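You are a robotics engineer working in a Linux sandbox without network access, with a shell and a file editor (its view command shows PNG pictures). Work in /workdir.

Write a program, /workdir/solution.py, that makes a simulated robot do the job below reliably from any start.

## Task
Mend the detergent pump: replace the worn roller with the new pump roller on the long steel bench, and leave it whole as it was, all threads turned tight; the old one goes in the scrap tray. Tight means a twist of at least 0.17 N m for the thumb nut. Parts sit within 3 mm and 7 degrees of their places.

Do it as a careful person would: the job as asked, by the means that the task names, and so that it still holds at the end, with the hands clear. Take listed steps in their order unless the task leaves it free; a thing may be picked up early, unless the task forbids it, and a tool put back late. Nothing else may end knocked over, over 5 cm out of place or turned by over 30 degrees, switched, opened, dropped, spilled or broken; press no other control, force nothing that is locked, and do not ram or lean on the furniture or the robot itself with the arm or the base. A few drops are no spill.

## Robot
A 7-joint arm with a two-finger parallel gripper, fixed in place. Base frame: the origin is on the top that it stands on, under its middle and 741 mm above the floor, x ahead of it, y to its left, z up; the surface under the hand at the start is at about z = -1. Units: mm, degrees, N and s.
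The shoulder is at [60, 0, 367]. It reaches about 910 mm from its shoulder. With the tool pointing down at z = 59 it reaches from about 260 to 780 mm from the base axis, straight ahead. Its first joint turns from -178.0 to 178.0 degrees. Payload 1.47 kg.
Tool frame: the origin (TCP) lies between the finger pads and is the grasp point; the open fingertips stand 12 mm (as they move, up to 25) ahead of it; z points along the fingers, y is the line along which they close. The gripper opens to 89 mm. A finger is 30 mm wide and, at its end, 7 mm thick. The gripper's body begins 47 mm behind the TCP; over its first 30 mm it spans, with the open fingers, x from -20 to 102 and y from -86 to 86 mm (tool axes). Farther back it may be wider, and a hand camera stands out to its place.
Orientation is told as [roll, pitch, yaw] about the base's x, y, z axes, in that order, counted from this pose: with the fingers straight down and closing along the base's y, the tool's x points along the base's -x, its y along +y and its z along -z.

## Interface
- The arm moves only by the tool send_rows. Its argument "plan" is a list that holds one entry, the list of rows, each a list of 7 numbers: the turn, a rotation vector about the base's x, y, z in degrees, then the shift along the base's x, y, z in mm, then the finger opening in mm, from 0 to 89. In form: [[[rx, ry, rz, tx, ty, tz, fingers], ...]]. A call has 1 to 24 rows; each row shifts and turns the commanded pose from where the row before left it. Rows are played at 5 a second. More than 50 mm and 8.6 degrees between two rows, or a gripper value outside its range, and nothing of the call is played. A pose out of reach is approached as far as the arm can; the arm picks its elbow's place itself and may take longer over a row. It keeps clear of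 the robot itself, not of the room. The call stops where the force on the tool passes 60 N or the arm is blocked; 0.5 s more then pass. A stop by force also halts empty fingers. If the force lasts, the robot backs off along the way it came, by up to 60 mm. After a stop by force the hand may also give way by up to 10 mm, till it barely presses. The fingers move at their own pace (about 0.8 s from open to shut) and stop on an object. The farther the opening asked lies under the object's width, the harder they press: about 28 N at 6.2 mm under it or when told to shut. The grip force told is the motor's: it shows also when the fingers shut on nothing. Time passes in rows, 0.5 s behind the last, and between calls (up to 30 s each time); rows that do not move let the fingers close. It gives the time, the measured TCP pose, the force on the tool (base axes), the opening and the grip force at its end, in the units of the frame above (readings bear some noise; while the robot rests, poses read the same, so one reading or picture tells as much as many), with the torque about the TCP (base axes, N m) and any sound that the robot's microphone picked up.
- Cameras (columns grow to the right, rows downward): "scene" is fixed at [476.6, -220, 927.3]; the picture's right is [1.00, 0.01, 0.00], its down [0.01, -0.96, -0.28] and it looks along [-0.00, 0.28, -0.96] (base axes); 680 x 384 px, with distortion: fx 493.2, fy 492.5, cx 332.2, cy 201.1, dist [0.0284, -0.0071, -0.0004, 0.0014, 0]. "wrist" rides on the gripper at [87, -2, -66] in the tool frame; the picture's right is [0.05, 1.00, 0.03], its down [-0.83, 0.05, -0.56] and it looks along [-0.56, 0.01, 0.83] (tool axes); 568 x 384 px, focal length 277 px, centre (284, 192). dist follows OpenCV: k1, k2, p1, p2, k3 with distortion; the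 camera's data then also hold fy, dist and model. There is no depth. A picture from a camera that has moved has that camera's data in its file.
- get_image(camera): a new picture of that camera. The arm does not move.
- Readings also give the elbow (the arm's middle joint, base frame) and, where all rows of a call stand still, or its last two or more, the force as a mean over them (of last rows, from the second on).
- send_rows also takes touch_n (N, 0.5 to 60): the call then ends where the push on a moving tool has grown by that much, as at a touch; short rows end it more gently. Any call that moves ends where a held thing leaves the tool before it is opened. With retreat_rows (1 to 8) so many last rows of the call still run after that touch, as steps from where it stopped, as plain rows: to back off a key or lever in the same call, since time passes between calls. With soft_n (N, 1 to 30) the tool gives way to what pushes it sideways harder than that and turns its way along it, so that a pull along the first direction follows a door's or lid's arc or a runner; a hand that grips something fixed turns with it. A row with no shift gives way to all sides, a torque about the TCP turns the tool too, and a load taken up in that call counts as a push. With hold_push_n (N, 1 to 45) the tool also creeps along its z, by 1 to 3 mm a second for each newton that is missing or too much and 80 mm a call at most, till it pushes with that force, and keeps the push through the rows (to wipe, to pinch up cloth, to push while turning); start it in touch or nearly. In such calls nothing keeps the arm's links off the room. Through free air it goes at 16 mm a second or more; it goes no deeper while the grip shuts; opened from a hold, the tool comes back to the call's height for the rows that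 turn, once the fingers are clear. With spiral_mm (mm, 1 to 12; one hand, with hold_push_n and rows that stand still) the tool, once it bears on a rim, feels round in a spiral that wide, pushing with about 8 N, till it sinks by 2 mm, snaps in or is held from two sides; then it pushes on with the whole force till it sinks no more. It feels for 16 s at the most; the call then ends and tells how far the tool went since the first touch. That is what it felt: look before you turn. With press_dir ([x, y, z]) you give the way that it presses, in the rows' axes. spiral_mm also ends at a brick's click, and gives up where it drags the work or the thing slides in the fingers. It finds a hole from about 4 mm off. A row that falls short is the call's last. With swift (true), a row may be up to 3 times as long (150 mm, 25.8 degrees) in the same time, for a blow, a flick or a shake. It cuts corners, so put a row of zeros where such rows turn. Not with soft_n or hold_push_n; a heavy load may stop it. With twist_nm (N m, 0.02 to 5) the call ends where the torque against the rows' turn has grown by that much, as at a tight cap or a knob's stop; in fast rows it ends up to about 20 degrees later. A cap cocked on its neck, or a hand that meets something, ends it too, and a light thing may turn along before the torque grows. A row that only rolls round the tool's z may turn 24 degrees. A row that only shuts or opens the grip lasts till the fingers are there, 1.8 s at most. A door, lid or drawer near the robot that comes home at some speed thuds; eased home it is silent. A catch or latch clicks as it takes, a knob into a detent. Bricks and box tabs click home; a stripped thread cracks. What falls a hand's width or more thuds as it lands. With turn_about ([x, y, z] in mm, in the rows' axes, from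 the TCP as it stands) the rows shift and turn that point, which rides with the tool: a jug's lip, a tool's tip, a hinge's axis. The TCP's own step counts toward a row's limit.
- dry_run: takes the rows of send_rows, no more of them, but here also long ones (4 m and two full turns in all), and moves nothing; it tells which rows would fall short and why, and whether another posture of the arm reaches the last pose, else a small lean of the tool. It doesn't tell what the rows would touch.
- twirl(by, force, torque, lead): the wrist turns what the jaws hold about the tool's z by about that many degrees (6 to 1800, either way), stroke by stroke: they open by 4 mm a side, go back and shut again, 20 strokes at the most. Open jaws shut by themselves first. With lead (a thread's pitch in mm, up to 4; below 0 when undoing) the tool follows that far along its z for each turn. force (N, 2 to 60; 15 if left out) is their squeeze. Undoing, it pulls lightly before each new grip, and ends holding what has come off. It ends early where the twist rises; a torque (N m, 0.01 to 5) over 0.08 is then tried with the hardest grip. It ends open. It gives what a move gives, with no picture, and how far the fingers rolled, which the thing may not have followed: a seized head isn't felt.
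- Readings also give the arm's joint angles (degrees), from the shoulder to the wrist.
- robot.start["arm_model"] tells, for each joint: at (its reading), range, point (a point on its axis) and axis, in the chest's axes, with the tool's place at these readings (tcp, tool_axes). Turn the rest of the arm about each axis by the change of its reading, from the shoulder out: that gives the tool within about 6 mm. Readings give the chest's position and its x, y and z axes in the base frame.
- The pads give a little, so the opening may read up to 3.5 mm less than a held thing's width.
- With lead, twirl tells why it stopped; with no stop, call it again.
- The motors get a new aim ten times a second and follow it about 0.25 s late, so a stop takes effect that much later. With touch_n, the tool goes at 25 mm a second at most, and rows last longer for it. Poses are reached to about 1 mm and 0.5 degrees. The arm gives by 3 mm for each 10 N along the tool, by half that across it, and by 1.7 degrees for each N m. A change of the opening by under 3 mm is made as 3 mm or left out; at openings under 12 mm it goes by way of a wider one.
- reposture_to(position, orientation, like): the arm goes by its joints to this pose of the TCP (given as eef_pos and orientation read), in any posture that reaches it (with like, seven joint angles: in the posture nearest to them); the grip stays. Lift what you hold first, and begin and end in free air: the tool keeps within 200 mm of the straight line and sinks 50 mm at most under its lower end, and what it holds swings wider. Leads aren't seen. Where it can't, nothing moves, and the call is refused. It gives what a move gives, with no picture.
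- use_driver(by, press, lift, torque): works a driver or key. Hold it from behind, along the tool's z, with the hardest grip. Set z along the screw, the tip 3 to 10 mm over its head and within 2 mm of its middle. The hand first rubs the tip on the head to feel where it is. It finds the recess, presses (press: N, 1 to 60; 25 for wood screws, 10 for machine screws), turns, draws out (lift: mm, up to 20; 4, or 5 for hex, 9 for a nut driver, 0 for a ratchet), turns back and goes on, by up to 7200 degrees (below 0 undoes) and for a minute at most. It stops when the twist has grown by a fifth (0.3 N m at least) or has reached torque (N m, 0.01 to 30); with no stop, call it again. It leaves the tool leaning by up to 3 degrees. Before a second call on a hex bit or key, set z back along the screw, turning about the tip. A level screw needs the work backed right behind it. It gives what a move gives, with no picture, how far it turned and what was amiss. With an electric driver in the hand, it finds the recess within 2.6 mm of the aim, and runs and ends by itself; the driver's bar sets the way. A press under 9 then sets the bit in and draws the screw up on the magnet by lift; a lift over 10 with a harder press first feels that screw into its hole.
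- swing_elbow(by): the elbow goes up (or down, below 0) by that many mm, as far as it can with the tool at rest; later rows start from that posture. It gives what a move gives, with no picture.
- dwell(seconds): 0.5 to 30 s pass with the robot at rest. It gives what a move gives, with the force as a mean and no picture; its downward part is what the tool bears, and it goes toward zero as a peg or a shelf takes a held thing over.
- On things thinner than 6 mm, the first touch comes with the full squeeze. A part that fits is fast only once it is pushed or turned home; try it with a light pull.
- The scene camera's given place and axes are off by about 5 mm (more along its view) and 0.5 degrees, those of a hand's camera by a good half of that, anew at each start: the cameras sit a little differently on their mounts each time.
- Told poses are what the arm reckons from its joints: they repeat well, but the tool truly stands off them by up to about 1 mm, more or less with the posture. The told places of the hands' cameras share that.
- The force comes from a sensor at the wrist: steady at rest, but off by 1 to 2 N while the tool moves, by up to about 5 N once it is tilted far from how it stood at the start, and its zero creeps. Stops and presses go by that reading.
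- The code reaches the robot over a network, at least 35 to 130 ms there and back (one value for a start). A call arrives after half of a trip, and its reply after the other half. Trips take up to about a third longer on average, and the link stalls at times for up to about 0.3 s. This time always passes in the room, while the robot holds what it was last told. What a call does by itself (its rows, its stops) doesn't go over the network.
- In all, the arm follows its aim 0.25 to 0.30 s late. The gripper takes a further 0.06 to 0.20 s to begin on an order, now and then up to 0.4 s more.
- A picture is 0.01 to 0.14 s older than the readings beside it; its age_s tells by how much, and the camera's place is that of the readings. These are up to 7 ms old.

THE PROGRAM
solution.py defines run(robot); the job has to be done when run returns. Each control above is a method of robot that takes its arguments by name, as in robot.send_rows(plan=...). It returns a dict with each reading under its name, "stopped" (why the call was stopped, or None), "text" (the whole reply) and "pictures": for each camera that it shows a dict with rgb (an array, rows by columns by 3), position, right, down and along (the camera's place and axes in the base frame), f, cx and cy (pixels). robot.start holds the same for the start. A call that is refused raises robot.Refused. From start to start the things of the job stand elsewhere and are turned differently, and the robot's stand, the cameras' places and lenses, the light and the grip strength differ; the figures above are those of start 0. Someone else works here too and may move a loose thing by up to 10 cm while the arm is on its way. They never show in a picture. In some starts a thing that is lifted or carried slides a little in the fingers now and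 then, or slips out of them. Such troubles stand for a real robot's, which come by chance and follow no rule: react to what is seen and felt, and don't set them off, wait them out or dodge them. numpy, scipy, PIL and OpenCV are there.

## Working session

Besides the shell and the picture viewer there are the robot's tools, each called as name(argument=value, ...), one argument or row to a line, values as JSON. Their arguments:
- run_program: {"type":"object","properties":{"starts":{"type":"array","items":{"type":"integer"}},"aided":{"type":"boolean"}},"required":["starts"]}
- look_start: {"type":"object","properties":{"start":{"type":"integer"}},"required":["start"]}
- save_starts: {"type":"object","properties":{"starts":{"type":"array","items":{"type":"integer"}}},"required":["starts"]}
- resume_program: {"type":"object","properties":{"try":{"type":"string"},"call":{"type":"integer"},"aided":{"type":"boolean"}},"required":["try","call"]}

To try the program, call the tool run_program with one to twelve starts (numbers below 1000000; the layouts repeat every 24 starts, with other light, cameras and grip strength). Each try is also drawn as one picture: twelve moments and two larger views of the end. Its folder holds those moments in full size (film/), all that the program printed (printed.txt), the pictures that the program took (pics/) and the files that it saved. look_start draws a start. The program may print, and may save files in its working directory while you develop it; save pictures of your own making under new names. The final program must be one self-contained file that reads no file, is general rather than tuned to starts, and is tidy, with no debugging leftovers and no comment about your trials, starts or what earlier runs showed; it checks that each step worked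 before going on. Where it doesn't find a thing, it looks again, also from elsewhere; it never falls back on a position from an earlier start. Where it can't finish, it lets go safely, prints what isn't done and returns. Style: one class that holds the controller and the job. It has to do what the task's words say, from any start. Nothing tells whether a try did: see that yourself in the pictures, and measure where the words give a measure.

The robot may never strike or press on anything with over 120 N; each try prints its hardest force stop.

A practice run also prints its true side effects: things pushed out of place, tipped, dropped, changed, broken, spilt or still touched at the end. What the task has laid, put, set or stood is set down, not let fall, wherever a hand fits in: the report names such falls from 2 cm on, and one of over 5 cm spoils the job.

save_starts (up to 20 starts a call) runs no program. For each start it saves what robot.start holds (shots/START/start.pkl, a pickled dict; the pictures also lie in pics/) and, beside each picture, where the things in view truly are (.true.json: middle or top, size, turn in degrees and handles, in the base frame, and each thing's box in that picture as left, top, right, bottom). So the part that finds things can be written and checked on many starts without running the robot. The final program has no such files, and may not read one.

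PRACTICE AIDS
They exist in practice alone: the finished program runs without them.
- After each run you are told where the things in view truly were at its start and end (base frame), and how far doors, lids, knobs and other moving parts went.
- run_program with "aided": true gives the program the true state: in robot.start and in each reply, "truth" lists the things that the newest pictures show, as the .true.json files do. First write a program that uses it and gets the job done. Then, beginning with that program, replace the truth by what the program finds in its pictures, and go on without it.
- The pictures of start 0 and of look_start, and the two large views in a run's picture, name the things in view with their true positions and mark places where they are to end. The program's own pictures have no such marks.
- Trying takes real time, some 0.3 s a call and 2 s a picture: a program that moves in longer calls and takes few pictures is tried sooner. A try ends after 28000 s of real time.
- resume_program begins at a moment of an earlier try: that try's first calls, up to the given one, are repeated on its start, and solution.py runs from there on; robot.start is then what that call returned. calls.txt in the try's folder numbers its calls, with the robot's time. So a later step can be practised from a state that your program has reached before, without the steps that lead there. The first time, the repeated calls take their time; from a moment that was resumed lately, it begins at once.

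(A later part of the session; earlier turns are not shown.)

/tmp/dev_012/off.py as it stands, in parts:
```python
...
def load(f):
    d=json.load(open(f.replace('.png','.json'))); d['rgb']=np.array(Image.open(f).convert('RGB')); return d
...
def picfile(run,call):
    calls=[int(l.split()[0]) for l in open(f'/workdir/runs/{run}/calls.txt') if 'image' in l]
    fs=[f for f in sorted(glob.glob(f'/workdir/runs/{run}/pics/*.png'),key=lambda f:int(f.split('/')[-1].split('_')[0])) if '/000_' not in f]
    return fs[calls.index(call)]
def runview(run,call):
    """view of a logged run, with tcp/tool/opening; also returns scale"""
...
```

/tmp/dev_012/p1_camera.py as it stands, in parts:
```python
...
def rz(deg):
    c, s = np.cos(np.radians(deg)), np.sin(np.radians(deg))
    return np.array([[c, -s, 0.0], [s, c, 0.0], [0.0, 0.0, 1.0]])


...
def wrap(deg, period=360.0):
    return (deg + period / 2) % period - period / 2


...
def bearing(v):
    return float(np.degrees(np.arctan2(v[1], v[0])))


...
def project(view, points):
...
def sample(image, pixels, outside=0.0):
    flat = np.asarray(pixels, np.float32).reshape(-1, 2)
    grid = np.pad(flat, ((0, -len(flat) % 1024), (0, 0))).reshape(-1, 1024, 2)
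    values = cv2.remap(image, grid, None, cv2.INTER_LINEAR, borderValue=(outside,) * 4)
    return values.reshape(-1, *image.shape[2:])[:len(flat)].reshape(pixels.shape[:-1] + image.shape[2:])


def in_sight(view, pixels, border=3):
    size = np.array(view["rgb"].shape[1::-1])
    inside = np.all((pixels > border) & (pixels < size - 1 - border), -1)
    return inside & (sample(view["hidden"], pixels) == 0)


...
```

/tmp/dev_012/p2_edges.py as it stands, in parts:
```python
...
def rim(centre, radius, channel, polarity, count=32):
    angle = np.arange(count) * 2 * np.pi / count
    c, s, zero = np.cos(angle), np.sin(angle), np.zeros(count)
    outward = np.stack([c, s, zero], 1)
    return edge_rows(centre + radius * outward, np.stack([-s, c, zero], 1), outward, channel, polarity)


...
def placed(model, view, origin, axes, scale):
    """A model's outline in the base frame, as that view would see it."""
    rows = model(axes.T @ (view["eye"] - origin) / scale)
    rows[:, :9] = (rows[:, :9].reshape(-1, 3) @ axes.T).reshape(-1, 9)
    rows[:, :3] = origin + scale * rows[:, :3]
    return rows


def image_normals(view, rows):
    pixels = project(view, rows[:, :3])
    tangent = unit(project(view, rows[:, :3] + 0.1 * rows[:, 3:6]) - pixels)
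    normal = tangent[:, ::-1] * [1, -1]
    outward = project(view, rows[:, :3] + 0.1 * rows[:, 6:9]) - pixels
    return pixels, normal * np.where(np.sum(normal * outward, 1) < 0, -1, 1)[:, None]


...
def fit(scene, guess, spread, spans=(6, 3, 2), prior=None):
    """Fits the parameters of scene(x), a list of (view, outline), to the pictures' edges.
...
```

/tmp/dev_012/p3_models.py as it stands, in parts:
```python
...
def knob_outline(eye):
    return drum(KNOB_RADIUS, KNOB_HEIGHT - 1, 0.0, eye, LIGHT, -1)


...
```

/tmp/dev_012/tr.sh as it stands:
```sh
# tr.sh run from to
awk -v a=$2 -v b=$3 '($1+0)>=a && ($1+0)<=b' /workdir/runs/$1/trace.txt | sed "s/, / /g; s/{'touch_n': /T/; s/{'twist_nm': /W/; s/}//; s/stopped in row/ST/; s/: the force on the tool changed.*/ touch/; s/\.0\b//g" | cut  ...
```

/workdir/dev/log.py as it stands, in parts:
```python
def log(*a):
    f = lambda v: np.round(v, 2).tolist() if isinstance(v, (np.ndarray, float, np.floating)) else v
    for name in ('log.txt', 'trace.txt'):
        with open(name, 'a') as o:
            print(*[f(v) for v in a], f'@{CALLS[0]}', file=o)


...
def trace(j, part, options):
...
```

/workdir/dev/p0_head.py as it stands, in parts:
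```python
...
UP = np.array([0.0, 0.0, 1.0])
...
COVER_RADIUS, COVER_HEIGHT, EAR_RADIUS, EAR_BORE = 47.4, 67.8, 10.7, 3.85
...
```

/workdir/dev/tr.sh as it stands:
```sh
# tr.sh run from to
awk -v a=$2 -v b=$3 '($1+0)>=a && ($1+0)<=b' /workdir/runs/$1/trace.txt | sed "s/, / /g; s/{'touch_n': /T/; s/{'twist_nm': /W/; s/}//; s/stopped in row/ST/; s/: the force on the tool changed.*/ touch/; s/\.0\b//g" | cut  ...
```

```bash
cd /workdir; grep "^twist\|^tighten\|^seat thumb\|^top thumb" runs/017_start5/log.txt | cut -c1-170 | head -9; sh dev/tr.sh 017_start6 148 158 | cut -c1-170; grep "@15[0-9]" runs/017_start6/log.txt
```

```text
seat thumb nut [0.2, 0.65, 7.08]  the force on the tool changed by @336
seat thumb nut [2.46, 9.65, 6.37] None @339
twist stop after 33.11 @346
tighten [0.0, 0.07, 0.06, 0.06, 0.07, 0.07, 0.06, 0.07, 0.07, 0.07, 0.06, 0.07, 0.07, 0.07, 0.06, 0.07] [-3.2, 19.4, 13.4] @365
twist stop after 287.31 @371
tighten [0.0, 0.06, 0.06, 0.05, 0.05, 0.05, 0.06, 0.06, 0.05, 0.03, 0.04, 0.04, 0.04, 0.03, 0.04, 0.03] [-4.9, 17.9, 14.3] @390
twist stop after 553.81 @395
tighten [0.0, 0.07, 0.07, 0.06, 0.07, 0.07, 0.06, 0.06, 0.07, 0.04, 0.07, 0.06, 0.06, 0.05, 0.05, 0.05] [-4.1, 14.9, 11.5] @414
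twist stop after 831.11 @419
148 t239 n2 [0 -0.3 -0.1 -5.2] 30 T6 > [304.3 -387.5 117.3] e [0.3 -0.2 -0.4] o [0 -0.2 97] F [-0.6 0 0.2] T 0.01 g 30.4 j 31 
149 t240 n1 [0 0 0 0] 0  > [304.1 -387.5 117.2] e [0.1 -0.2 -0.5] o [0 -0.2 97] F [-0.8 0.1 0] T 0.01 g 19.6 j 31 
150 t241 n1 [0 0 0 0] 0  > [304.2 -387.5 117.2] e [0.2 -0.2 -0.5] o [0 -0.2 97] F [-0.9 0.1 0.1] T 0.01 g 19.6 j 31 
151 pic [304.2 -387.5 117.2] [0 -0.2 97] 19.6
152 t244 n7 [0 0 0 16.7] 0 T30 > [304.4 -387 134.1] e [0.4 0.3 -0.3] o [0 -0.2 97] F [-0.6 0.1 -1.4] T 0 g 19.6 j 30 
153 t245 n2 [0 0 0 56] 0  > [304.2 -387 190.9] e [0.2 0.3 0.5] o [-0.1 0 97] F [-0.4 -0.1 -1.2] T 0 g 19.6 j 28 
154 t247 n5 [-0.1 -159.7 -31.9 0] 0  > [143.6 -419.2 189.9] e [-0.7 0 -0.5] o [0.1 0.1 96.9] F [-0.5 0 -1.1] T 0 g 19.6 j 5 
155 t248 n3 [0 0 0 -81.2] 0  > [144.3 -419.6 109.4] e [0 -0.4 0.2] o [0.1 0.2 96.8] F [-0.4 -0.1 -1.1] T 0.01 g 19.6 j 7 
156 t250 n6 [0 0 0.4 -27.2] 0 T3 > [144.3 -419.5 87.2] e [0 -0.7 5.2] o [0.1 0.1 96.9] F [-0.6 0.2 0.8] T 0.01 g 0 j 8 ST 6: the held thing left the tool; the commanded p
157 t251 n2 [0 0 0 0] 0  > [144.3 -419.6 87.2] e [0 -0.7 -0] o [0.1 0.1 96.9] F [-0.5 0 0.4] T 0 g 0 j 8 
158 t253 n4 [0 0 0 35] 30  > [143.7 -419.4 122.1] e [-0.6 -0.5 -0.1] o [0.1 0.1 96.9] F [-0.4 0.1 -0.2] T 0.01 g 29.9 j 6 
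  true hold pump cover [-0.24, -0.85, 46.2] tilt 0 lean 0 turn [0] @150
grip cover 0.69 [0.04, -0.0, 11.1] free [0.12, 0.08, 0.13] 0.06 0.1 @151
     bound 0.7 [0.19, 0.08] 0.12 @151
pose room 35.58 [12.46, -162.69, 68.98] 0.0 0.0 @152
MISHAP cover something is in the way [144.3, -419.5, 87.2] 0.0 @156
```

```bash
cd /workdir; sh dev/tr.sh 017_start5 335 346 | cut -c1-170; grep "@33[0-9]" runs/017_start5/log.txt; tail -7 runs/017_start17/log.txt | cut -c1-140; for s in 6 7 11 12 13 14 15 18; do echo == $s; grep "^seat" runs/017_start$s/log.txt | sed 's/the force on the tool changed b.\?/touch/; s/it sank and bears again, or is h/sank/'| tr '\n' ';' | sed 's/seat //g; s/thumb //g'; echo; done; cat > dev/t1.py <<'E'
exec(open('/workdir/dev/off.py').read())
a=[load(picfile('017_start17',c))['rgb'] for c in (246,270)]+[load(picfile('017_start8',c))['rgb'] for c in (110,114)]
Image.fromarray(np.vstack([np.hstack(a[:2]),np.hstack(a[2:])])).save('/workdir/dev/a.png')
E
grep pic runs/017_start17/trace.txt | tail -2; python3 dev/t1.py
```

```text
335 t514 n1 [0 0.2 0 -3.6] 0 T6 > [298.4 -508.3 131.8] e [1.5 -0.1 -0.2] o [0.1 0.1 106.4] F [0.5 0.1 -0.6] T 0.02 g 25.6 j 18 
336 t516 n15 [0 0 0 -16.9] 0 T3 > [297.8 -507.6 127.4] e [0.9 0.6 12.3] o [0.1 0.1 106.4] F [0.5 0.6 -0.2] T 0.01 g 25.6 j 18 ST 6 touch
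337 t518 n6 [0 0 0 4] 0 T3 > [298 -508.3 130.7] e [1.1 -0.1 -0.7] o [0.1 0.1 106.4] F [0.4 0.2 -0.2] T 0.01 g 25.6 j 18 
338 t519 n7 [0 0 0 -8] 0 T3 > [298.2 -508.1 126.7] e [1.3 0.1 3.3] o [0.2 0.1 106.4] F [0.8 0.6 0.3] T 0.03 g 25.2 j 18 ST 5 touch
339 t537 n2 [0 0 0 0] 0 {'hold_push_n': 6 'spiral_mm': 4 'press_dir': [0 0 -1] > [299.9 -498.5 126.7] e [3 9.7 0] o [-0.4 0.8 104.5] F [4.3 -4.2 5.9] T 0.02 g 25.2 j 19 
340 t538 n2 [-45 0 0 0] 0  > [299.9 -498.6 126.5] e [0 -0.1 -0.2] o [-0.8 0 59.5] F [4.4 -4.1 6] T 0.03 g 25.2 j 58 
341 t539 n6 [0 0 0 4] 0 T3 > [299.9 -498.7 126.5] e [0 -0.2 -4.2] o [-0.9 -0.1 59.1] F [1.1 -0.8 -0.1] T 0.02 g 25.2 j 58 ST 4 touch
342 t542 n9 [187.4 0 0 -2.1] 34  > [299.5 -498.6 124.3] e [-0.4 -0.1 -0.1] o [0.7 -0.5 -113.2] F [0.5 -0.4 -0.7] T 0 g 34.4 j -108 
343 t543 n1 [0 -2 -7.1 0.1] 34  > [297.4 -505.5 124.4] e [-0.5 0.1 -0.1] o [0.1 -0.8 -113.4] F [0.8 -0.1 -0.2] T 0.01 g 34.4 j -108 
344 t544 n1 [0 0 0 0] 0  > [297.8 -505.2 124.3] e [-0.1 0.4 -0.2] o [-0.4 -0.6 -113.3] F [0.9 0.8 -0.3] T 0.03 g 25.6 j -108 
345 t545 n1 [0 0 0 -0.7] 0  > [297.8 -505.2 124.3] e [-0.1 0.4 0.5] o [-0.4 -0.6 -113.4] F [-1.5 3.8 2.8] T 0.03 g 25.6 j -108 
346 t546 n11 [-258 0 0 -0.6] 0 W0.08 > [294.7 -503 124.4] e [-3.2 2.6 1.2] o [-0.4 -0.5 -146.2] F [-0.1 1.5 0] T 0.02 g 25.6 j -79 ST 3: the torque grew by the amount ask
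  true hold thumb nut [1.03, 0.59, 21.9] tilt 0 lean 0 turn [20] @331
pump [0.52, 0.82] [315.74, -566.25] 287.66 @332
grip thumb nut 0.75 [-0.09, -0.03, 11.61] free [-0.09, 0.36, -0.57] -0.36 -0.0 @332
     bound 0.76 [-0.7, 0.35] -0.0 @332
seat thumb nut [0.2, 0.65, 7.08]  the force on the tool changed by @336
seat thumb nut [2.46, 9.65, 6.37] None @339
truth [] @262
see new roller 0.56 [267.4, 504.16, 21.69] 0.0 @266
see new roller 0.57 [240.69, 466.68, 21.69] -0.0 @266
see new roller 0.96 [322.71, 434.75, 21.69] 0.0 @266
pose room -12.0 [-9.62, -98.01, 23.43] -80.0 0 @266
over new roller 0.89 [1.33, -0.72, 0.0] 0.0 @270
MISHAP new roller something is in the way [322.6, 441.7, 64.7] 30.4 @272
== 6
new roller [0.74, -0.56, 29.2]  touch @249;new roller [-0.11, 0.2, -0.1]  sank @250;retainer [0.31, 0.35, 4.7]  touch @277;retainer [-3.31, 3.11, -0.61]  sank @278;cover [0.53, 0.13, 0.27] : touch@309;cover [0.53, 0.13, 0.27] : touch@309;nut [-0.33, -0.2, 4.33]  touch @339;nut [-0.23, -0.1, 4.34] : touch@408;nut [1.37, 3.18, 1.73]  sank @411;
== 7
new roller [-0.08, 0.24, -0.03] : touch@227;new roller [-0.08, 0.24, -0.03] : touch@227;retainer [0.45, 0.14, 5.2]  touch @255;retainer [-0.54, 0.52, 0.2]  sank @256;cover [0.45, -0.76, -0.1] : touch@287;cover [0.45, -0.76, -0.1] : touch@287;nut [-0.42, 0.26, 6.25]  touch @317;nut [0.21, 0.65, 5.05]  touch @392;
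== 11
new roller [0.35, 0.69, 27.71]  touch @246;new roller [-0.01, 0.14, 0.11]  sank @247;retainer [0.32, 0.32, 4.9]  touch @274;retainer [-0.21, -0.97, -0.09]  sank @275;cover [-0.03, 0.17, -0.0] : touch@306;cover [-0.03, 0.17, -0.0] : touch@306;nut [0.9, 0.64, 3.25] : touch@337;nut [-2.84, -6.06, 2.14] None @340;nut [-1.2, -0.87, 5.06]  touch @426;
== 12
new roller [0.08, 0.36, 0.37] : touch@239;new roller [0.08, 0.36, 0.37] : touch@239;retainer [0.26, 0.18, 4.8]  touch @266;retainer [-0.6, -0.39, -0.3]  sank @267;cover [0.48, -0.12, 0.1] : touch@298;cover [0.48, -0.12, 0.1] : touch@298;nut [-0.75, -0.05, 6.29]  touch @328;nut [-0.14, 0.04, 5.6]  touch @402;
== 13
new roller [-0.09, 0.73, 26.88]  touch @267;new roller [-0.14, 0.26, 0.28]  sank @268;retainer [-0.0, -0.02, 5.1]  touch @295;retainer [-0.28, -0.5, -0.3]  sank @296;cover [-0.03, 0.04, 0.09] : touch@327;cover [-0.03, 0.04, 0.09] : touch@327;nut [0.69, 1.01, 5.17]  touch @357;nut [1.97, -4.42, 4.56]  sank @360;nut [-1.33, -1.5, 5.36]  touch @451;
== 14
new roller [0.08, 0.02, 0.06] : touch@225;new roller [0.08, 0.02, 0.06] : touch@225;retainer [0.3, -0.2, -0.2] : touch@252;retainer [0.3, -0.2, -0.2] : touch@252;cover [0.34, 0.25, -0.0] : touch@283;cover [0.34, 0.25, -0.0] : touch@283;nut [0.31, -1.15, 4.85]  touch @313;nut [-0.15, 0.55, 4.88]  touch @416;
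== 15
new roller [0.03, 0.29, 0.13] : touch@249;new roller [0.03, 0.29, 0.13] : touch@249;retainer [-0.03, 0.4, 5.3]  touch @276;retainer [-0.64, -0.28, 0.3]  sank @277;cover [-0.17, 0.6, 0.4] : touch@308;cover [-0.17, 0.6, 0.4] : touch@308;nut [-1.67, -0.68, 5.49]  touch @338;
== 18
new roller [0.73, -0.37, 29.25]  touch @247;new roller [-0.14, 0.2, -0.05]  sank @248;retainer [0.21, 0.47, 5.4]  touch @275;retainer [-0.32, 1.35, -0.2]  sank @276;cover [0.46, 0.07, -0.1] : touch@307;cover [0.46, 0.07, -0.1] : touch@307;nut [0.29, -0.09, 4.87]  touch @337;nut [-2.91, 3.36, 4.26]  sank @340;nut [0.08, -0.33, 5.38]  touch @425;nut [-3.48, -2.42, 4.48] None @428;
266 pic [232.9, 435.7, 334.2] [0.1, -0.1, -111.7] 46.7
270 pic [322.9, 437.8, 63.9] [0.3, 0.0, 155.8] 47.4
```

View /workdir/dev/a.png

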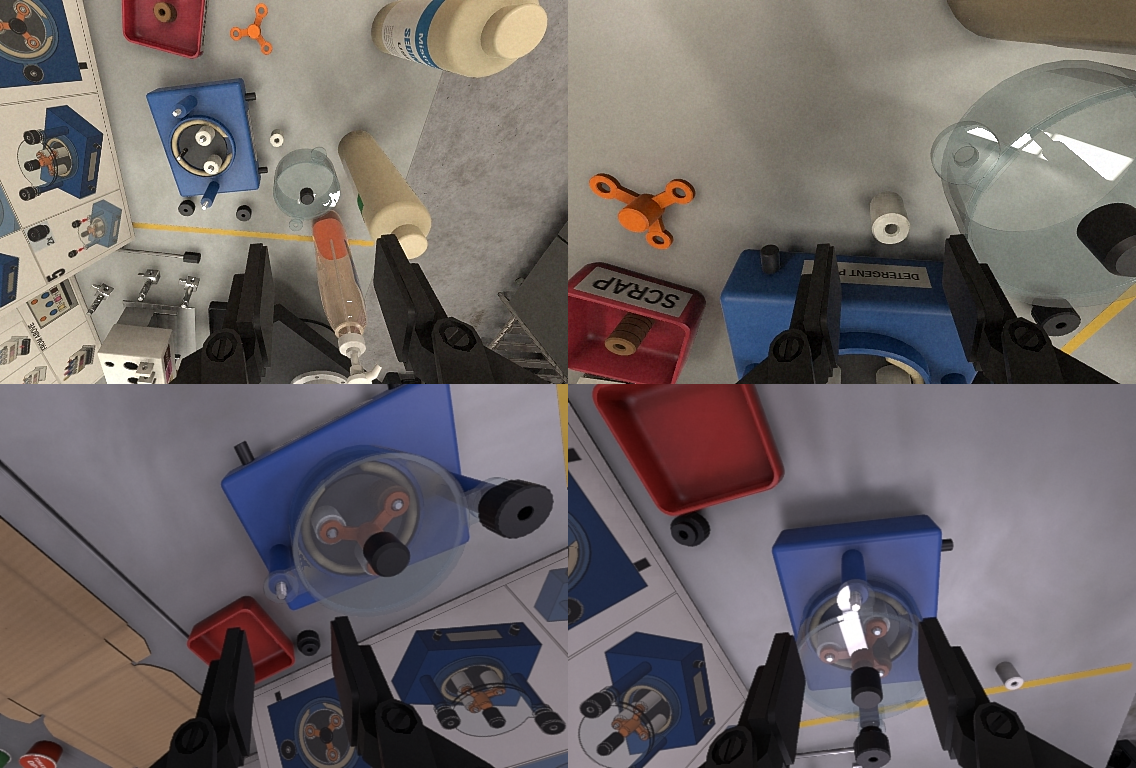

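```bash
cd /workdir; sh dev/tr.sh 017_start18 337 343 | cut -c1-190; echo; sh dev/tr.sh 017_start11 337 342 | cut -c1-190; echo; sh dev/tr.sh 017_start13 357 362 | cut -c1-190; echo; sh dev/tr.sh 017_start7 317 319 | cut -c1-190
```

```text
337 t469 n15 [0 0 0 -16.9] 0 T3 > [473.8 -334.2 126.5] e [0.6 -1.1 9.6] o [-0.1 0.1 114.2] F [-0.2 0.1 0.4] T 0 g 25.3 j 20 ST 9 touch
338 t471 n6 [0 0 0 4] 0 T3 > [473.6 -333.8 130.7] e [0.4 -0.7 0.2] o [-0.1 0.1 114.2] F [-0.4 0.3 -0.2] T -0.01 g 25.3 j 20 
339 t473 n7 [0 0 0 -8] 0 T3 > [474.1 -334.3 126.7] e [0.9 -1.2 4.2] o [-0.1 0.1 114.2] F [-0.1 0.4 0.2] T -0.01 g 25.3 j 20 ST 7 touch
340 t483 n2 [0 0 0 0] 0 {'hold_push_n': 6 'spiral_mm': 4 'press_dir': [0 0 -1] > [470.6 -330.6 125.9] e [-2.6 2.5 -0.8] o [0.2 0.8 113.8] F [-0.5 2 1.2] T -0.01 g 24.9 j 21 ST 2: it sank and
341 t484 n2 [-45 0 0 0] 0  > [472 -330.5 125.9] e [1.4 0.1 0] o [-0.1 0.6 68.7] F [3.5 1.1 -1.1] T 0.01 g 24.9 j 61 
342 t485 n6 [0 0 0 4] 0 T3 > [472.1 -330.5 125.9] e [1.5 0.1 -4] o [-0.1 0.6 68.5] F [2.4 0.4 -0.6] T -0.01 g 24.9 j 61 ST 4 touch
343 t488 n10 [190.2 0 0 0] 34  > [470.9 -331.1 125.5] e [0.3 -0.5 -0.4] o [0.2 -0.8 -100.9] F [-0.3 0.2 -0.2] T 0 g 34 j -109 

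337 t495 n14 [0 0 0 -16.6] 0 T3 > [225.5 354.7 120.9] e [0.8 0.6 7.9] o [-0.2 0 -132.4] F [-0.9 -0.7 0] T 0.02 g 23.7 j 21 ST 10 touch
338 t497 n6 [0 0 0 4] 0 T3 > [224.4 353.9 125.1] e [-0.3 -0.2 0.2] o [-0.2 0 -132.4] F [-0.8 -0.4 -0.8] T 0.01 g 23.7 j 21 
339 t499 n7 [0 0 0 -8] 0 T3 > [225.1 354.7 120.7] e [0.4 0.6 3.8] o [-0.2 0 -132.4] F [-0.9 -0.6 -0.1] T 0.01 g 23.7 j 21 ST 6 touch
340 t516 n2 [0 0 0 0] 0 {'hold_push_n': 6 'spiral_mm': 4 'press_dir': [0 0 -1] > [221.7 348 119.8] e [-3 -6.1 -0.9] o [0 0.2 -132.3] F [-1.8 1.5 4.9] T 0 g 23.7 j 22 
341 t518 n2 [-45 0 0 0] 0  > [220.7 350 119.7] e [-1 2 -0.1] o [-0.2 0.1 -177.1] F [-2.6 6.3 3] T 0.04 g 23.7 j 65 
342 t519 n6 [0 0 0 4] 0 T3 > [220.8 350 119.7] e [-0.9 2 -4.1] o [-0.2 0.1 -177.1] F [-1.5 0.7 -0.5] T 0.01 g 23.7 j 65 ST 3 touch

357 t509 n14 [0 0 0 -16.4] 0 T3 > [189.3 449.2 119.6] e [0 0.1 9.3] o [0.1 -0.1 -128.5] F [-0.3 -0.8 0.3] T 0 g 24.1 j 44 ST 8 touch
358 t511 n6 [0 0 0 4] 0 T3 > [189.5 449.3 123.9] e [0.2 0.2 0.3] o [0.1 0 -128.4] F [-0.2 -0.3 -0.6] T -0.01 g 24.1 j 43 
359 t513 n7 [0 0 0 -8] 0 T3 > [189.3 449 119.3] e [0 -0.1 3.7] o [0.1 -0.1 -128.5] F [-0.8 -0.5 0.4] T 0 g 24.1 j 44 ST 6 touch
360 t521 n2 [0 0 0 0] 0 {'hold_push_n': 6 'spiral_mm': 4 'press_dir': [0 0 -1] > [190.6 443.7 119] e [1.3 -5.4 -0.3] o [-0.1 0.1 -129.4] F [3.2 -4.7 2.3] T -0.02 g 23.8 j 44 ST 2: it sank an
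361 t522 n2 [-45 0 0 0] 0  > [190.1 444.5 118.7] e [-0.5 0.8 -0.3] o [-0.1 0.1 -174.1] F [1.4 -3 1.7] T -0.01 g 23.8 j 84 
362 t523 n6 [0 0 0 4] 0 T3 > [190 444.5 118.7] e [-0.6 0.8 -4.3] o [0 0.2 -174.2] F [1.7 -1.9 0.4] T 0 g 23.8 j 84 ST 4 touch

317 t472 n14 [0 0 0 -16.8] 0 T3 > [507.7 -294.8 123.8] e [0.2 1 11.6] o [-0.1 0 115.5] F [-0.4 -0.7 -0.6] T 0.01 g 25.2 j 25 ST 6 touch
318 t473 n6 [0 0 0 4] 0 T3 > [507.7 -294.8 123.8] e [0.2 1 -4] o [-0.1 0 115.5] F [-0.3 0.6 -0.7] T 0.01 g 25.2 j 25 ST 4 touch
319 t476 n8 [153.5 0 0 -2.3] 34  > [507.9 -294.4 121] e [0.4 1.4 -0.5] o [0.2 -0.2 -90.5] F [0.2 -0.1 -0.3] T -0.01 g 34 j -112 
```

```bash
cd /workdir; cat > /tmp/h.py <<'E'
import glob,re,ast
import numpy as np
from collections import defaultdict
D=defaultdict(list)
for f in sorted(glob.glob('/workdir/runs/017_*/log.txt')):
    prev=None
    for l in open(f):
        m=re.match(r'  true hold (.*) (\[.*\]) tilt (\d+) lean (-?\d+) turn \[(-?\d+)\] @(\d+)',l)
        if m:
            n,p,t,le,tu,c=m.groups(); p=np.array(ast.literal_eval(p)); D[n].append(p)
            if prev and prev[0]==n and int(c)-prev[2]<12 and (np.abs(p-prev[1]).max()>1.3 or abs(int(tu)-prev[3])>1) or int(t)>1: print(f.split('/')[-2],n,prev[1],p,'tilt',t,'turn',prev[3],tu,c)
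            prev=(n,p,int(c),int(tu))
for n,v in D.items(): print(n,len(v),np.median(v,0),np.std(v,0).round(2))
E
python3 /tmp/h.py; grep -h "^set" runs/017_*/log.txt runs/012_*/log.txt | sed 's/[][,]//g' | awk '{z=$(NF-1); if (z>1.2||z<-1.4) print}'; grep "^over" runs/017_*/log.txt | awk '{for(i=1;i<=NF;i++) if ($i ~ /^[01]\.[0-9]+$/){ if ($i<0.66) print; break}}' | cut -c6-100; grep "^see" runs/017_*/log.txt | grep -v "@[56][0-9]$" | cut -c6-110 | awk -F: '{c[$1]++; if (c[$1]<4) print}'; grep "pose room" runs/017_*/log.txt | awk '$3<5' | cut -c6-110
```

```text
017_start10 pump cover [-0.24 -0.24 47.2 ] [-1.20e-01 -1.00e-02  5.45e+01] tilt 0 turn 0 0 306
017_start14 thumb nut [-1.09 -0.21 22.1 ] [-0.53 -0.98 22.5 ] tilt 0 turn 115 112 308
017_start6 pump roller [ 0.4   0.45 24.51] [ 0.51 -0.48 23.9 ] tilt 0 turn -6 -13 244
017_start6 pump cover [ 0.53 -0.43 46.9 ] [ 0.49 -0.61 46.3 ] tilt 0 turn -180 180 303
thumb nut 69 [ 0.96 -0.05 21.2 ] [1.07 0.41 0.75]
pump cover 34 [-2.10e-01  3.00e-02  4.63e+01] [0.77 0.39 2.37]
roller retainer 31 [ 0.88 -5.99 23.48] [0.82 0.48 0.73]
pump roller 31 [-0.25  0.09 24.12] [16.67 11.75  0.59]
worn roller 11 [ 0.31 -0.1  24.1 ] [0.74 0.4  0.46]
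set thumb nut 0.15 0.09 -2.61 @116
set thumb nut -0.35 -0.37 -2.01 @166
set thumb nut 0.04 -0.13 -1.71 @111
set thumb nut -0.34 0.18 -3.41 @159
set thumb nut -0.66 0.31 -1.46 @122
set thumb nut 0.33 -0.16 -1.65 @180
set thumb nut -0.31 -0.47 -1.93 @117
set thumb nut -0.15 0.35 -1.82 @171
set cover 0.05 -0.48 1.78 @190
set thumb nut -1.38 0.34 -1.48 @112
set thumb nut -0.32 -0.04 -1.68 @160
set worn roller 0.17 -0.51 1.58 @224
set thumb nut -0.03 -0.28 -2.54 @98
set thumb nut 0.36 -0.43 -1.5 @110
set thumb nut -1.14 -0.37 -2.26 @168
set cover 0.24 0.23 2.48 @187
set thumb nut 0.04 0.27 -2.14 @111
set worn roller 0.3 0.6 1.51 @230
017_start10/log.txt:over cover 0.6 [-0.19, -0.65, 0.0] -0.27 @295
017_start11/log.txt:over cover 0.6 [-0.26, -0.03, 0.0] -0.1 @289
017_start13/log.txt:over cover 0.65 [-0.0, 0.37, 0.0] 0.01 @310
017_start14/log.txt:over thumb nut 0.0 [0.09, -0.24, 0.0] 0.0 @392
017_start17/log.txt:over new roller 0.04 [0.45, -2.55, 0.0] 0.0 @242
017_start5/log.txt:over cover 0.64 [0.18, -0.25, 0.0] 0.05 @289
017_start14/log.txt:see thumb nut 0.37 [239.81, 361.6, 11.78] 0.0 @396
017_start14/log.txt:see thumb nut 0.54 [311.94, 385.62, 11.78] -0.0 @396
017_start14/log.txt:see thumb nut 0.45 [-111.14, 308.73, 11.78] 0.0 @396
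017_start17/log.txt:see new roller 0.63 [247.69, 504.22, 21.69] -0.0 @246
017_start17/log.txt:see new roller 0.6 [267.55, 498.22, 21.69] -0.0 @256
017_start17/log.txt:see new roller 0.66 [243.3, 463.31, 21.69] -0.0 @256
017_start6/log.txt:see cover 0.32 [268.95, -199.33, 63.07] 59.68 @164
017_start6/log.txt:see cover 0.37 [316.2, -406.18, 63.07] 109.67 @164
017_start6/log.txt:see cover 0.85 [149.17, -428.91, 63.07] 103.58 @164
017_start10/log.txt:pose room 4.37 [-150.27, 6.59, 23.63] 170.0 0 @232
017_start13/log.txt:pose room -3.76 [-200.79, -65.78, 22.06] 0.0 0 @246
017_start14/log.txt:pose room -3.76 [-132.94, -57.38, 22.27] -20.0 0 @203
017_start14/log.txt:pose room -5.0 [-185.6, 18.73, 18.88] 10.0 0 @396
017_start17/log.txt:pose room -70.43 [5.63, 3.09, 23.43] 60.0 0 @246
017_start17/log.txt:pose room -61.79 [-30.68, -16.3, 23.43] 0.0 0 @256
017_start17/log.txt:pose room -12.0 [-9.62, -98.01, 23.43] -80.0 0 @266
017_start18/log.txt:pose room -5.18 [-130.7, -92.32, 23.72] 10.0 0 @226
017_start5/log.txt:pose room -5.0 [-176.34, -30.7, 23.75] 30.0 0 @226
017_start5/log.txt:pose room -0.7 [-75.42, 69.11, 18.79] 130.0 0 @754
017_start5/log.txt:pose room -1.0 [-75.02, 70.52, 18.79] 130.0 0 @764
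017_start5/log.txt:pose room -1.0 [-74.75, 70.35, 18.79] 130.0 0 @774
017_start6/log.txt:pose room -2.0 [-131.48, 96.0, 23.4] -100.0 0 @228
017_start7/log.txt:pose room 2.82 [-146.14, -203.45, 23.21] 20.0 0 @205
```

```bash
cd /workdir; cat > /tmp/h.py <<'E'
import glob,re,ast
import numpy as np
for f in sorted(glob.glob('/workdir/runs/017_*/trace.txt')):
    prev=None; out=[]
    for l in open(f):
        if l.startswith('off after'): out.append('|')
        if l.startswith('closed'): sc=l.split(']')[1].split()[-7:][0], l.split('[')[-1].split(']')[0]
        m=re.match(r'(\d+) t\d+ n\d+ (\[.*?\]) .*> (\[.*?\]) e (\[.*?\]).* F (\[.*?\]) T (\S+)',l)
        if m:
            d,p,e,F=[ast.literal_eval(x) for x in m.groups()[1:5]]
            if d[0]>150 and ' 0  > ' in l and out.count('|')<2: out.append('%.1f'%((p[2]-prev[2])*360/d[0]))
            if d[3]==7 and 'touch' in l and out.count('|')<2: out.append('(%.1f)'%(p[2]-prev[2]))
            prev=p
    print(f.split('/')[-2][4:],sc[1],' '.join(out))
E
python3 /tmp/h.py; sh dev/tr.sh 017_start8 68 82 | cut -c1-150
```

```text
start10 1.77, 1.66 0.8 1.1 0.7 0.8 0.7 (0.0) 0.4 (0.0) 1.1 (0.0) 0.3 (0.1) 0.0 (6.5) | 0.8 1.3 0.8 0.8 0.8 (0.0) 0.7 (0.1) 0.7 (0.0) 0.8 (6.5) |
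start11 2.09, 1.58 1.3 1.3 1.1 1.3 1.0 (0.0) 1.1 (0.0) 0.6 (-0.1) 0.4 (6.8) | 1.1 1.0 0.8 1.0 1.0 (0.0) 1.0 (0.0) 1.1 (0.0) -0.1 (6.9) |
start12 1.6, 0.1 1.1 0.8 0.8 0.8 1.0 (0.1) 1.1 (0.0) 0.7 (6.8) | 0.8 0.8 1.1 1.1 0.8 0.8 0.8 1.0 (0.0) 0.4 (6.4) |
start13 0.15, 0.84 1.0 1.0 0.8 1.0 1.1 1.4 1.4 0.6 (0.0) 0.7 (0.0) 1.0 (0.0) 0.0 (6.7) | 0.8 1.0 1.1 1.0 1.0 1.0 0.8 (0.0) 1.0 (0.0) 1.3 (0.0) 0.3 (6.5) |
start14 1.27, 0.94 0.6 0.1 0.7 0.7 0.8 0.6 (7.2) | 1.1 1.0 0.8 1.1 1.0 1.0 0.3 (6.5) |
start15 0.73, 0.15 1.0 1.0 1.3 0.6 0.8 1.3 1.0 (-0.1) 1.1 (0.0) 1.1 (6.0) | 1.0 1.1 1.0 1.0 0.7 0.6 1.3 0.7 (0.0) 0.8 (0.0) 0.8 (6.8) |
start17 0.15, 1.31 -0.1 0.3 0.3 0.3 0.3 0.1 0.6 0.3 (0.0) 0.3 (0.0) 0.3 (0.0) 0.1 (6.9) | 0.8 0.7 0.6 0.3 0.7 0.7 (0.0) 0.6 (0.0) 0.6 (0.0) 0.0 (6.5) |
start18 1.71, 1.48 0.8 0.7 0.4 0.7 0.7 (0.0) 0.7 (0.0) 0.8 (0.0) 1.4 (6.1) | 1.3 0.8 0.8 0.8 0.7 0.8 (0.0) 0.8 (0.0) 0.6 (6.3) |
start5 0.2, 1.76 1.3 1.0 1.4 1.0 1.1 1.4 1.3 1.1 (0.0) 1.3 (0.0) 0.4 (6.3) | 1.1 1.4 1.7 1.3 1.4 (0.0) 1.4 (-0.1) 1.3 (6.0) | |
start6 1.42, 0.55 0.7 1.3 0.8 0.8 1.1 0.4 (7.1) | 1.0 1.0 1.0 1.0 1.0 1.0 0.7 (7.0) |
start7 1.61, 1.61 1.4 0.7 1.1 1.3 0.8 (0.0) 0.3 (6.7) | 1.5 1.3 1.4 0.8 1.1 (0.0) 0.8 (7.2) |
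start8 0.23, 0.74 0.8 0.8 1.5 1.0 1.7 0.7 1.4 0.8 (0.0) 0.6 (1.7)
68 t89 n6 [-108.8 0 0 0] 34  > [510.9 -369.2 120.3] e [0.1 -0.6 -0.6] o [0 -0.1 10.1] F [0.6 0.4 -0.6] T 0.01 g 35.6 j 117 
69 t90 n1 [0 -0.5 0.5 0.5] 34  > [509.8 -368.1 121.2] e [-0.5 -0 -0.2] o [0 -0.1 10.4] F [0.4 0.1 -0.3] T 0 g 36 j 116 
70 t91 n1 [0 0 0 0] 0  > [510.1 -368.8 121.3] e [-0.2 -0.7 -0.1] o [-0.1 -0.2 10.4] F [1.9 -2.6 -0.3] T -0.03 g 25.2 j 116 
71 t95 n17 [258 0 0 0.6] 0  > [510.5 -368.4 121.9] e [0.2 -0.3 -0.1] o [-0.1 0 -91.7] F [0.7 -0.6 -0.1] T 0.02 g 25.2 j -113 
72 t98 n12 [-258 0 0 -0.5] 34  > [509.6 -368.3 120.6] e [-0.7 -0.2 -0.9] o [-0.2 -0.2 10.1] F [0.4 0.1 -0.1] T 0 g 34 j 117 
73 t99 n1 [0 0.5 -0.2 0.7] 34  > [511.1 -368.4 122.1] e [0.3 -0.1 -0.1] o [-0.2 -0.2 10.2] F [0.4 0.3 -0.3] T 0 g 34 j 117 
74 t100 n1 [0 0 0 0] 0  > [511.1 -368.9 122] e [0.3 -0.6 -0.2] o [-0.2 -0.2 10.2] F [0.9 -1.1 -0.4] T 0 g 25.6 j 117 
75 t103 n11 [258 0 0 0.6] 0  > [510.7 -369.4 122.6] e [-0.1 -1.1 -0.2] o [-0.2 -0.3 -91.3] F [0.6 -2.3 0.1] T -0.01 g 25.6 j -113 
76 t106 n12 [-258 0 0 -0.7] 34  > [511.2 -368.6 121.7] e [0.4 -0.3 -0.4] o [0 -0.3 10.2] F [0.4 0.3 -0.2] T 0 g 34.4 j 116 
77 t107 n1 [0 -0.8 0 0.3] 34  > [510.3 -368.4 121.5] e [0.3 -0.1 -0.9] o [0 -0.2 10.5] F [0.2 0.3 -0.3] T 0 g 34.4 j 116 
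78 t108 n1 [0 0 0 0] 0  > [510.4 -368.9 121.6] e [0.4 -0.6 -0.8] o [0 -0.2 10.5] F [0.8 -1.7 -0.3] T -0.01 g 25.6 j 116 
79 t111 n11 [258 0 0 0.6] 0  > [510.2 -368.9 122.7] e [0.2 -0.6 -0.3] o [0 0 -91.5] F [3.1 -1.6 -0.3] T 0 g 25.6 j -113 
80 t115 n12 [-258 0 0 -0.4] 34  > [510.1 -368.8 122.4] e [0.1 -0.5 -0.2] o [-0.1 0 10.2] F [0.7 0 -0.3] T 0 g 34.4 j 117 
81 t116 n1 [0 0 0 0] 0  > [510.2 -369.4 122.5] e [0.2 -1.1 -0.1] o [-0.2 -0.2 10.2] F [1.4 -2.3 -0.1] T -0.02 g 25.2 j 117 
82 t119 n11 [258 0 0 0.6] 0  > [510.2 -369.4 123.2] e [0.2 -1.1 0] o [0.4 -0.2 -91.6] F [1.7 -3.1 -0.5] T -0.02 g 24.8 j -113 
```

```bash
cd /workdir; cat > dev/t1.py <<'E'
exec(open('/workdir/dev/off.py').read())
import os,pickle
out=[]
for run in sorted(os.listdir('/workdir/runs')):
    if run[:3] not in('012','017'): continue
    L=open(f'/workdir/runs/{run}/log.txt').read().split('\n')
    for l in L:
        m=re.match(r'over cover (\S+) .*@(\d+)',l)
        if m and float(m.group(1))>0.5:
            c=int(m.group(2)); v=runview(run,c); s=v['scale']; top=np.append(v['tcp'][:2],v['origin'][2]+COVER_HEIGHT*s)
            def F(y): return fit(lambda x:[(v,placed(cover_outline,v,np.append(x[:2],top[2]),rz(x[2]),s))],[*top[:2],y],[5,5,8],(8,5,3,2))
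            x,sh=max((F(y) for y in range(0,180,10)),key=lambda r:r[1][0])
            top[:2]=x[:2]; out.append((run,c,top,x[2]))
            rows=placed(cover_outline,v,top,rz(x[2]),s); n0=len(knob_outline(np.array([1,1,100.])))
            groups={'rim':np.arange(n0,n0+32),'ear':np.r_[n0+32:n0+64,n0+80:n0+112],'hole':np.r_[n0+64:n0+80,n0+112:n0+128]}
            txt=''
            for k,g in groups.items():
                r=rows[g]; r=r[r[:,11]>0]; p,n=image_normals(v,r); ok=in_sight(v,p); p,n=p[ok],n[ok]
                d=sample(v['channels'],p-.8*n)-sample(v['channels'],p+.8*n)
                txt+=f" {k} L{np.median(d[:,0]):.0f}/{np.median(abs(d[:,0])):.0f} B{np.median(d[:,1]):.0f}"
                if k=='ear':
                    d=sample(v['channels'],p+5*n)-sample(v['channels'],p+6.6*n); noise=np.median(abs(d),0)
            print(run[1:],round(sh[0],2),round(wrap(x[2]-bearing(v['tool'][:,1])-90,180)),txt,'noise',noise.round(1))
pickle.dump(out,open('/workdir/dev/covers.pkl','wb'))
E
python3 dev/t1.py; python3 - <<'E'
import json,glob,collections
c=collections.Counter()
for f in glob.glob('/workdir/shots/*/pics/*.true.json'):
    t=json.load(open(f)); t=t['things'] if isinstance(t,dict) else t
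    for x in t:
        if x['name']=='pump roller' and x['centre'][2]<25: c[x.get('tilt'),tuple(np.round(np.array(x['size'])/4))]+=1
print(c)
E
```

```text
12_start1 0.76 0  rim L4/12 B4 ear L-8/11 B3 hole L-7/8 B-3 noise [0.8 0.4]
12_start16 0.56 -7  rim L2/10 B3 ear L-1/2 B-0 hole L5/6 B1 noise [1.4 0.7]
12_start2 0.78 0  rim L-4/14 B3 ear L-10/10 B2 hole L-7/7 B-3 noise [0.7 0.3]
12_start20 0.58 50  rim L0/10 B3 ear L1/2 B-0 hole L-0/1 B0 noise [2.9 0.7]
12_start22 0.78 0  rim L-8/11 B4 ear L-9/9 B4 hole L-5/7 B-2 noise [0.7 0.3]
12_start3 0.58 45  rim L-4/11 B3 ear L1/1 B-0 hole L-1/1 B0 noise [0.9 0.5]
12_start4 0.64 1  rim L5/12 B3 ear L3/5 B2 hole L-6/7 B-1 noise [0.8 0.2]
12_start9 0.85 0  rim L-3/12 B5 ear L-8/12 B3 hole L-11/11 B-2 noise [1.2 0.4]
12_start9 0.79 0  rim L6/15 B4 ear L-8/9 B3 hole L-7/8 B-3 noise [0.6 0.4]
17_start10 0.62 0  rim L-4/8 B4 ear L-6/7 B3 hole L-4/5 B-3 noise [0.7 0.3]
17_start11 0.61 30  rim L0/10 B3 ear L-3/6 B2 hole L-2/5 B-2 noise [0.6 0.3]
17_start12 0.71 10  rim L-7/13 B5 ear L-10/11 B4 hole L-2/4 B-2 noise [1.  0.4]
17_start13 0.66 0  rim L9/10 B3 ear L-5/6 B3 hole L-6/6 B-1 noise [0.9 0.3]
17_start14 0.81 0  rim L-2/10 B3 ear L-7/8 B2 hole L-8/8 B-1 noise [1.2 0.9]
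17_start15 0.72 0  rim L-3/11 B3 ear L-6/7 B3 hole L-5/6 B-1 noise [0.6 0.4]
17_start18 0.77 0  rim L-2/11 B3 ear L-1/10 B2 hole L-8/9 B-3 noise [0.9 0.4]
17_start5 0.63 0  rim L3/9 B4 ear L-2/4 B3 hole L-6/6 B-2 noise [0.5 0.2]
17_start6 0.72 39  rim L-6/9 B3 ear L-7/7 B2 hole L-4/4 B-1 noise [0.5 0.3]
17_start6 0.79 0  rim L-5/9 B3 ear L-9/10 B3 hole L-5/5 B-2 noise [0.6 0.4]
17_start7 0.57 39  rim L-6/11 B4 ear L1/1 B-0 hole L-0/1 B-0 noise [0.4 0.2]Traceback (most recent call last):
  File "<stdin>", line 6, in <module>
NameError: name 'np' is not defined
```

```bash
cd /workdir; cat > dev/t1.py <<'E'
exec(open('/workdir/dev/off.py').read())
def hit(run,c,px,o,yaw,y):
    v=runview(run,c); ray=np.append((np.array(px,float)-v['centre'])/v['focal'],1)@v['axes']
    e=rz(-yaw)@(v['eye']-[*o,v['origin'][2]])/v['scale']; r=rz(-yaw)@ray
    print((e+r*(y-e[1])/r[1]).round(1))
hit('017_start17',270,(202,262),(247.5,497),56,-63); hit('017_start17',270,(202,250),(247.5,497),56,-78)
hit('017_start8',114,(373,161),(481.05,-317.7),298.73,-63); hit('017_start8',114,(385,161),(481.05,-317.7),298.73,-78)
hit('017_start8',110,(247,78),(481.05,-317.7),298.73,-63); hit('017_start8',110,(240,60),(481.05,-317.7),298.73,-78)
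import collections
c=collections.Counter()
for f in glob.glob('/workdir/shots/*/pics/*.true.json'):
    t=json.load(open(f)); t=t['things'] if isinstance(t,dict) else t
    for x in t:
        if x['name']=='pump roller' and x['centre'][2]<25: c[x.get('tilt')]+=1
print(c)
import os
for run in sorted(os.listdir('/workdir/runs')):
    if run[:3] not in('012','017'): continue
    for l in open(f'/workdir/runs/{run}/log.txt'):
        if l.startswith('grip worn'):
            v=runview(run,int(l.split('@')[1])); lg=np.log(v['rgb']+5); light=lg.mean(2); plain=(light>np.percentile(light,35))&(np.ptp(lg,axis=2)<0.45); lg-=np.median(lg[plain],0)
            r,g,b=np.median(sample(lg,project(v,rim(v['tcp']-11.9*UP,6.8,0,0)[:,:3])),0); print('%.2f/%.2f/%.2f'%(g,r-g,g-b),end='  ')
E
python3 dev/t1.py; echo; grep -h "^in place" runs/01[27]_*/log.txt | sed 's/[][,]//g; s/new //' | awk '{a[$3]=a[$3] " " $4 "/" sprintf("%.1f",sqrt($5*$5+$6*$6))} END {for (k in a) print k, a[k]}'; grep -h "^blues" runs/01[27]_*/log.txt | sed 's/blues//; s/\.[0-9]*//g; s/@.*//' | tr '\n' ' '; echo;  grep -h "^see new" runs/01[27]_*/log.txt | awk '{printf "%s ",$4}'; echo; grep -h "^tray" runs/017_*/log.txt | sed 's/.*\] \[//; s/@.*//' | tr '\n' ' '
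```

```text
[ 54.6 -63.   16.9]
[ 52.  -78.   23.3]
[ 60.7 -63.   38.6]
[ 52.1 -78.   21.9]
[ 55.9 -63.   11.5]
[ 34.5 -78.  169.9]
Counter({0: 78})
-1.31/0.26/0.22  -1.10/0.33/0.24  -1.30/0.27/0.23  -1.23/0.33/0.31  -1.31/0.28/0.28  -1.06/0.25/0.25  -1.30/0.23/0.22  -1.08/0.27/0.26  -1.08/0.25/0.24  -1.26/0.24/0.26  -1.25/0.28/0.23  -1.17/0.23/0.28  -1.07/0.25/0.21  -1.01/0.24/0.27  -1.17/0.24/0.26  -0.95/0.26/0.27  -1.06/0.30/0.32  -1.16/0.24/0.15  -1.19/0.30/0.21  
retainer  0.88/0.3 0.77/0.1 0.82/0.2 0.84/0.1 0.85/0.3 0.81/0.1 0.81/0.3 0.84/0.1 0.85/0.1 0.75/0.4 0.86/0.3 0.79/0.2 0.83/0.2 0.79/0.1 0.82/0.2 0.79/0.2 0.85/0.0 0.85/0.2
roller  0.85/0.1 0.8/0.5 0.83/0.4 0.76/0.3 0.81/0.3 0.81/0.3 0.79/0.3 0.81/0.3 0.82/0.3 0.79/0.4 0.79/0.4 0.73/0.4 0.84/0.3 0.76/0.2 0.83/0.2 0.8/0.1 0.78/0.3 0.74/0.3
cover  0.77/0.1 0.71/0.1 0.79/0.1 0.76/0.2 0.73/0.1 0.73/0.3 0.63/0.4 0.75/0.1 0.6/0.2 0.73/0.1 0.72/0.1 0.82/0.1 0.73/0.1 0.72/0.1 0.72/0.2 0.74/0.2 0.77/0.1
 [41, 155, 112]   [168, 43, 147]   [45, 171, 138]   [152, 143, 27]   [168, 174, 33]   [149, 161, 34]   [220, 197, 41]   [184, 185, 44]   [167, 173, 37]   [173, 157, 33]   [169, 163, 32]   [188, 178, 33]   [34, 165, 133]   [133, 173, 33]   [44, 171, 137]   [44, 188, 154]   [36, 172, 147]   [155, 168, 36]   [127, 171, 31]  
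0.2 0.93 0.9 0.24 0.17 0.09 0.92 0.89 0.91 0.94 0.92 0.9 0.95 0.95 0.96 0.95 0.1 0.96 0.96 0.91 0.63 0.6 0.66 0.56 0.57 0.96 0.95 0.94 0.97 0.96 0.97 
1.0, 0.89, 1.0, 0.69, 0.92]  1.0]  0.0, 1.0, 0.75, 1.0, 0.67]  1.0]  1.0, 1.0, 1.0, 1.0, 0.84]  1.0]  0.0, 1.0, 0.95, 1.0, 1.0]  1.0]  0.0, 1.0, 1.0, 0.86, 1.0]  1.0]  0.0, 1.0, 1.0, 1.0, 1.0]  1.0]  1.0, 1.0, 1.0, 1.0, 0.89]  1.0]  1.0, 1.0, 1.0, 1.0, 1.0]  1.0]  1.0, 1.0, 1.0, 0.9, 0.75]  1.0]  0.0, 1.0, 1.0, 1.0, 0.0]  1.0]  0.0, 1.0, 1.0, 1.0, 0.6]  1.0]  1.0, 1.0, 0.95, 1.0, 0.0]  
```

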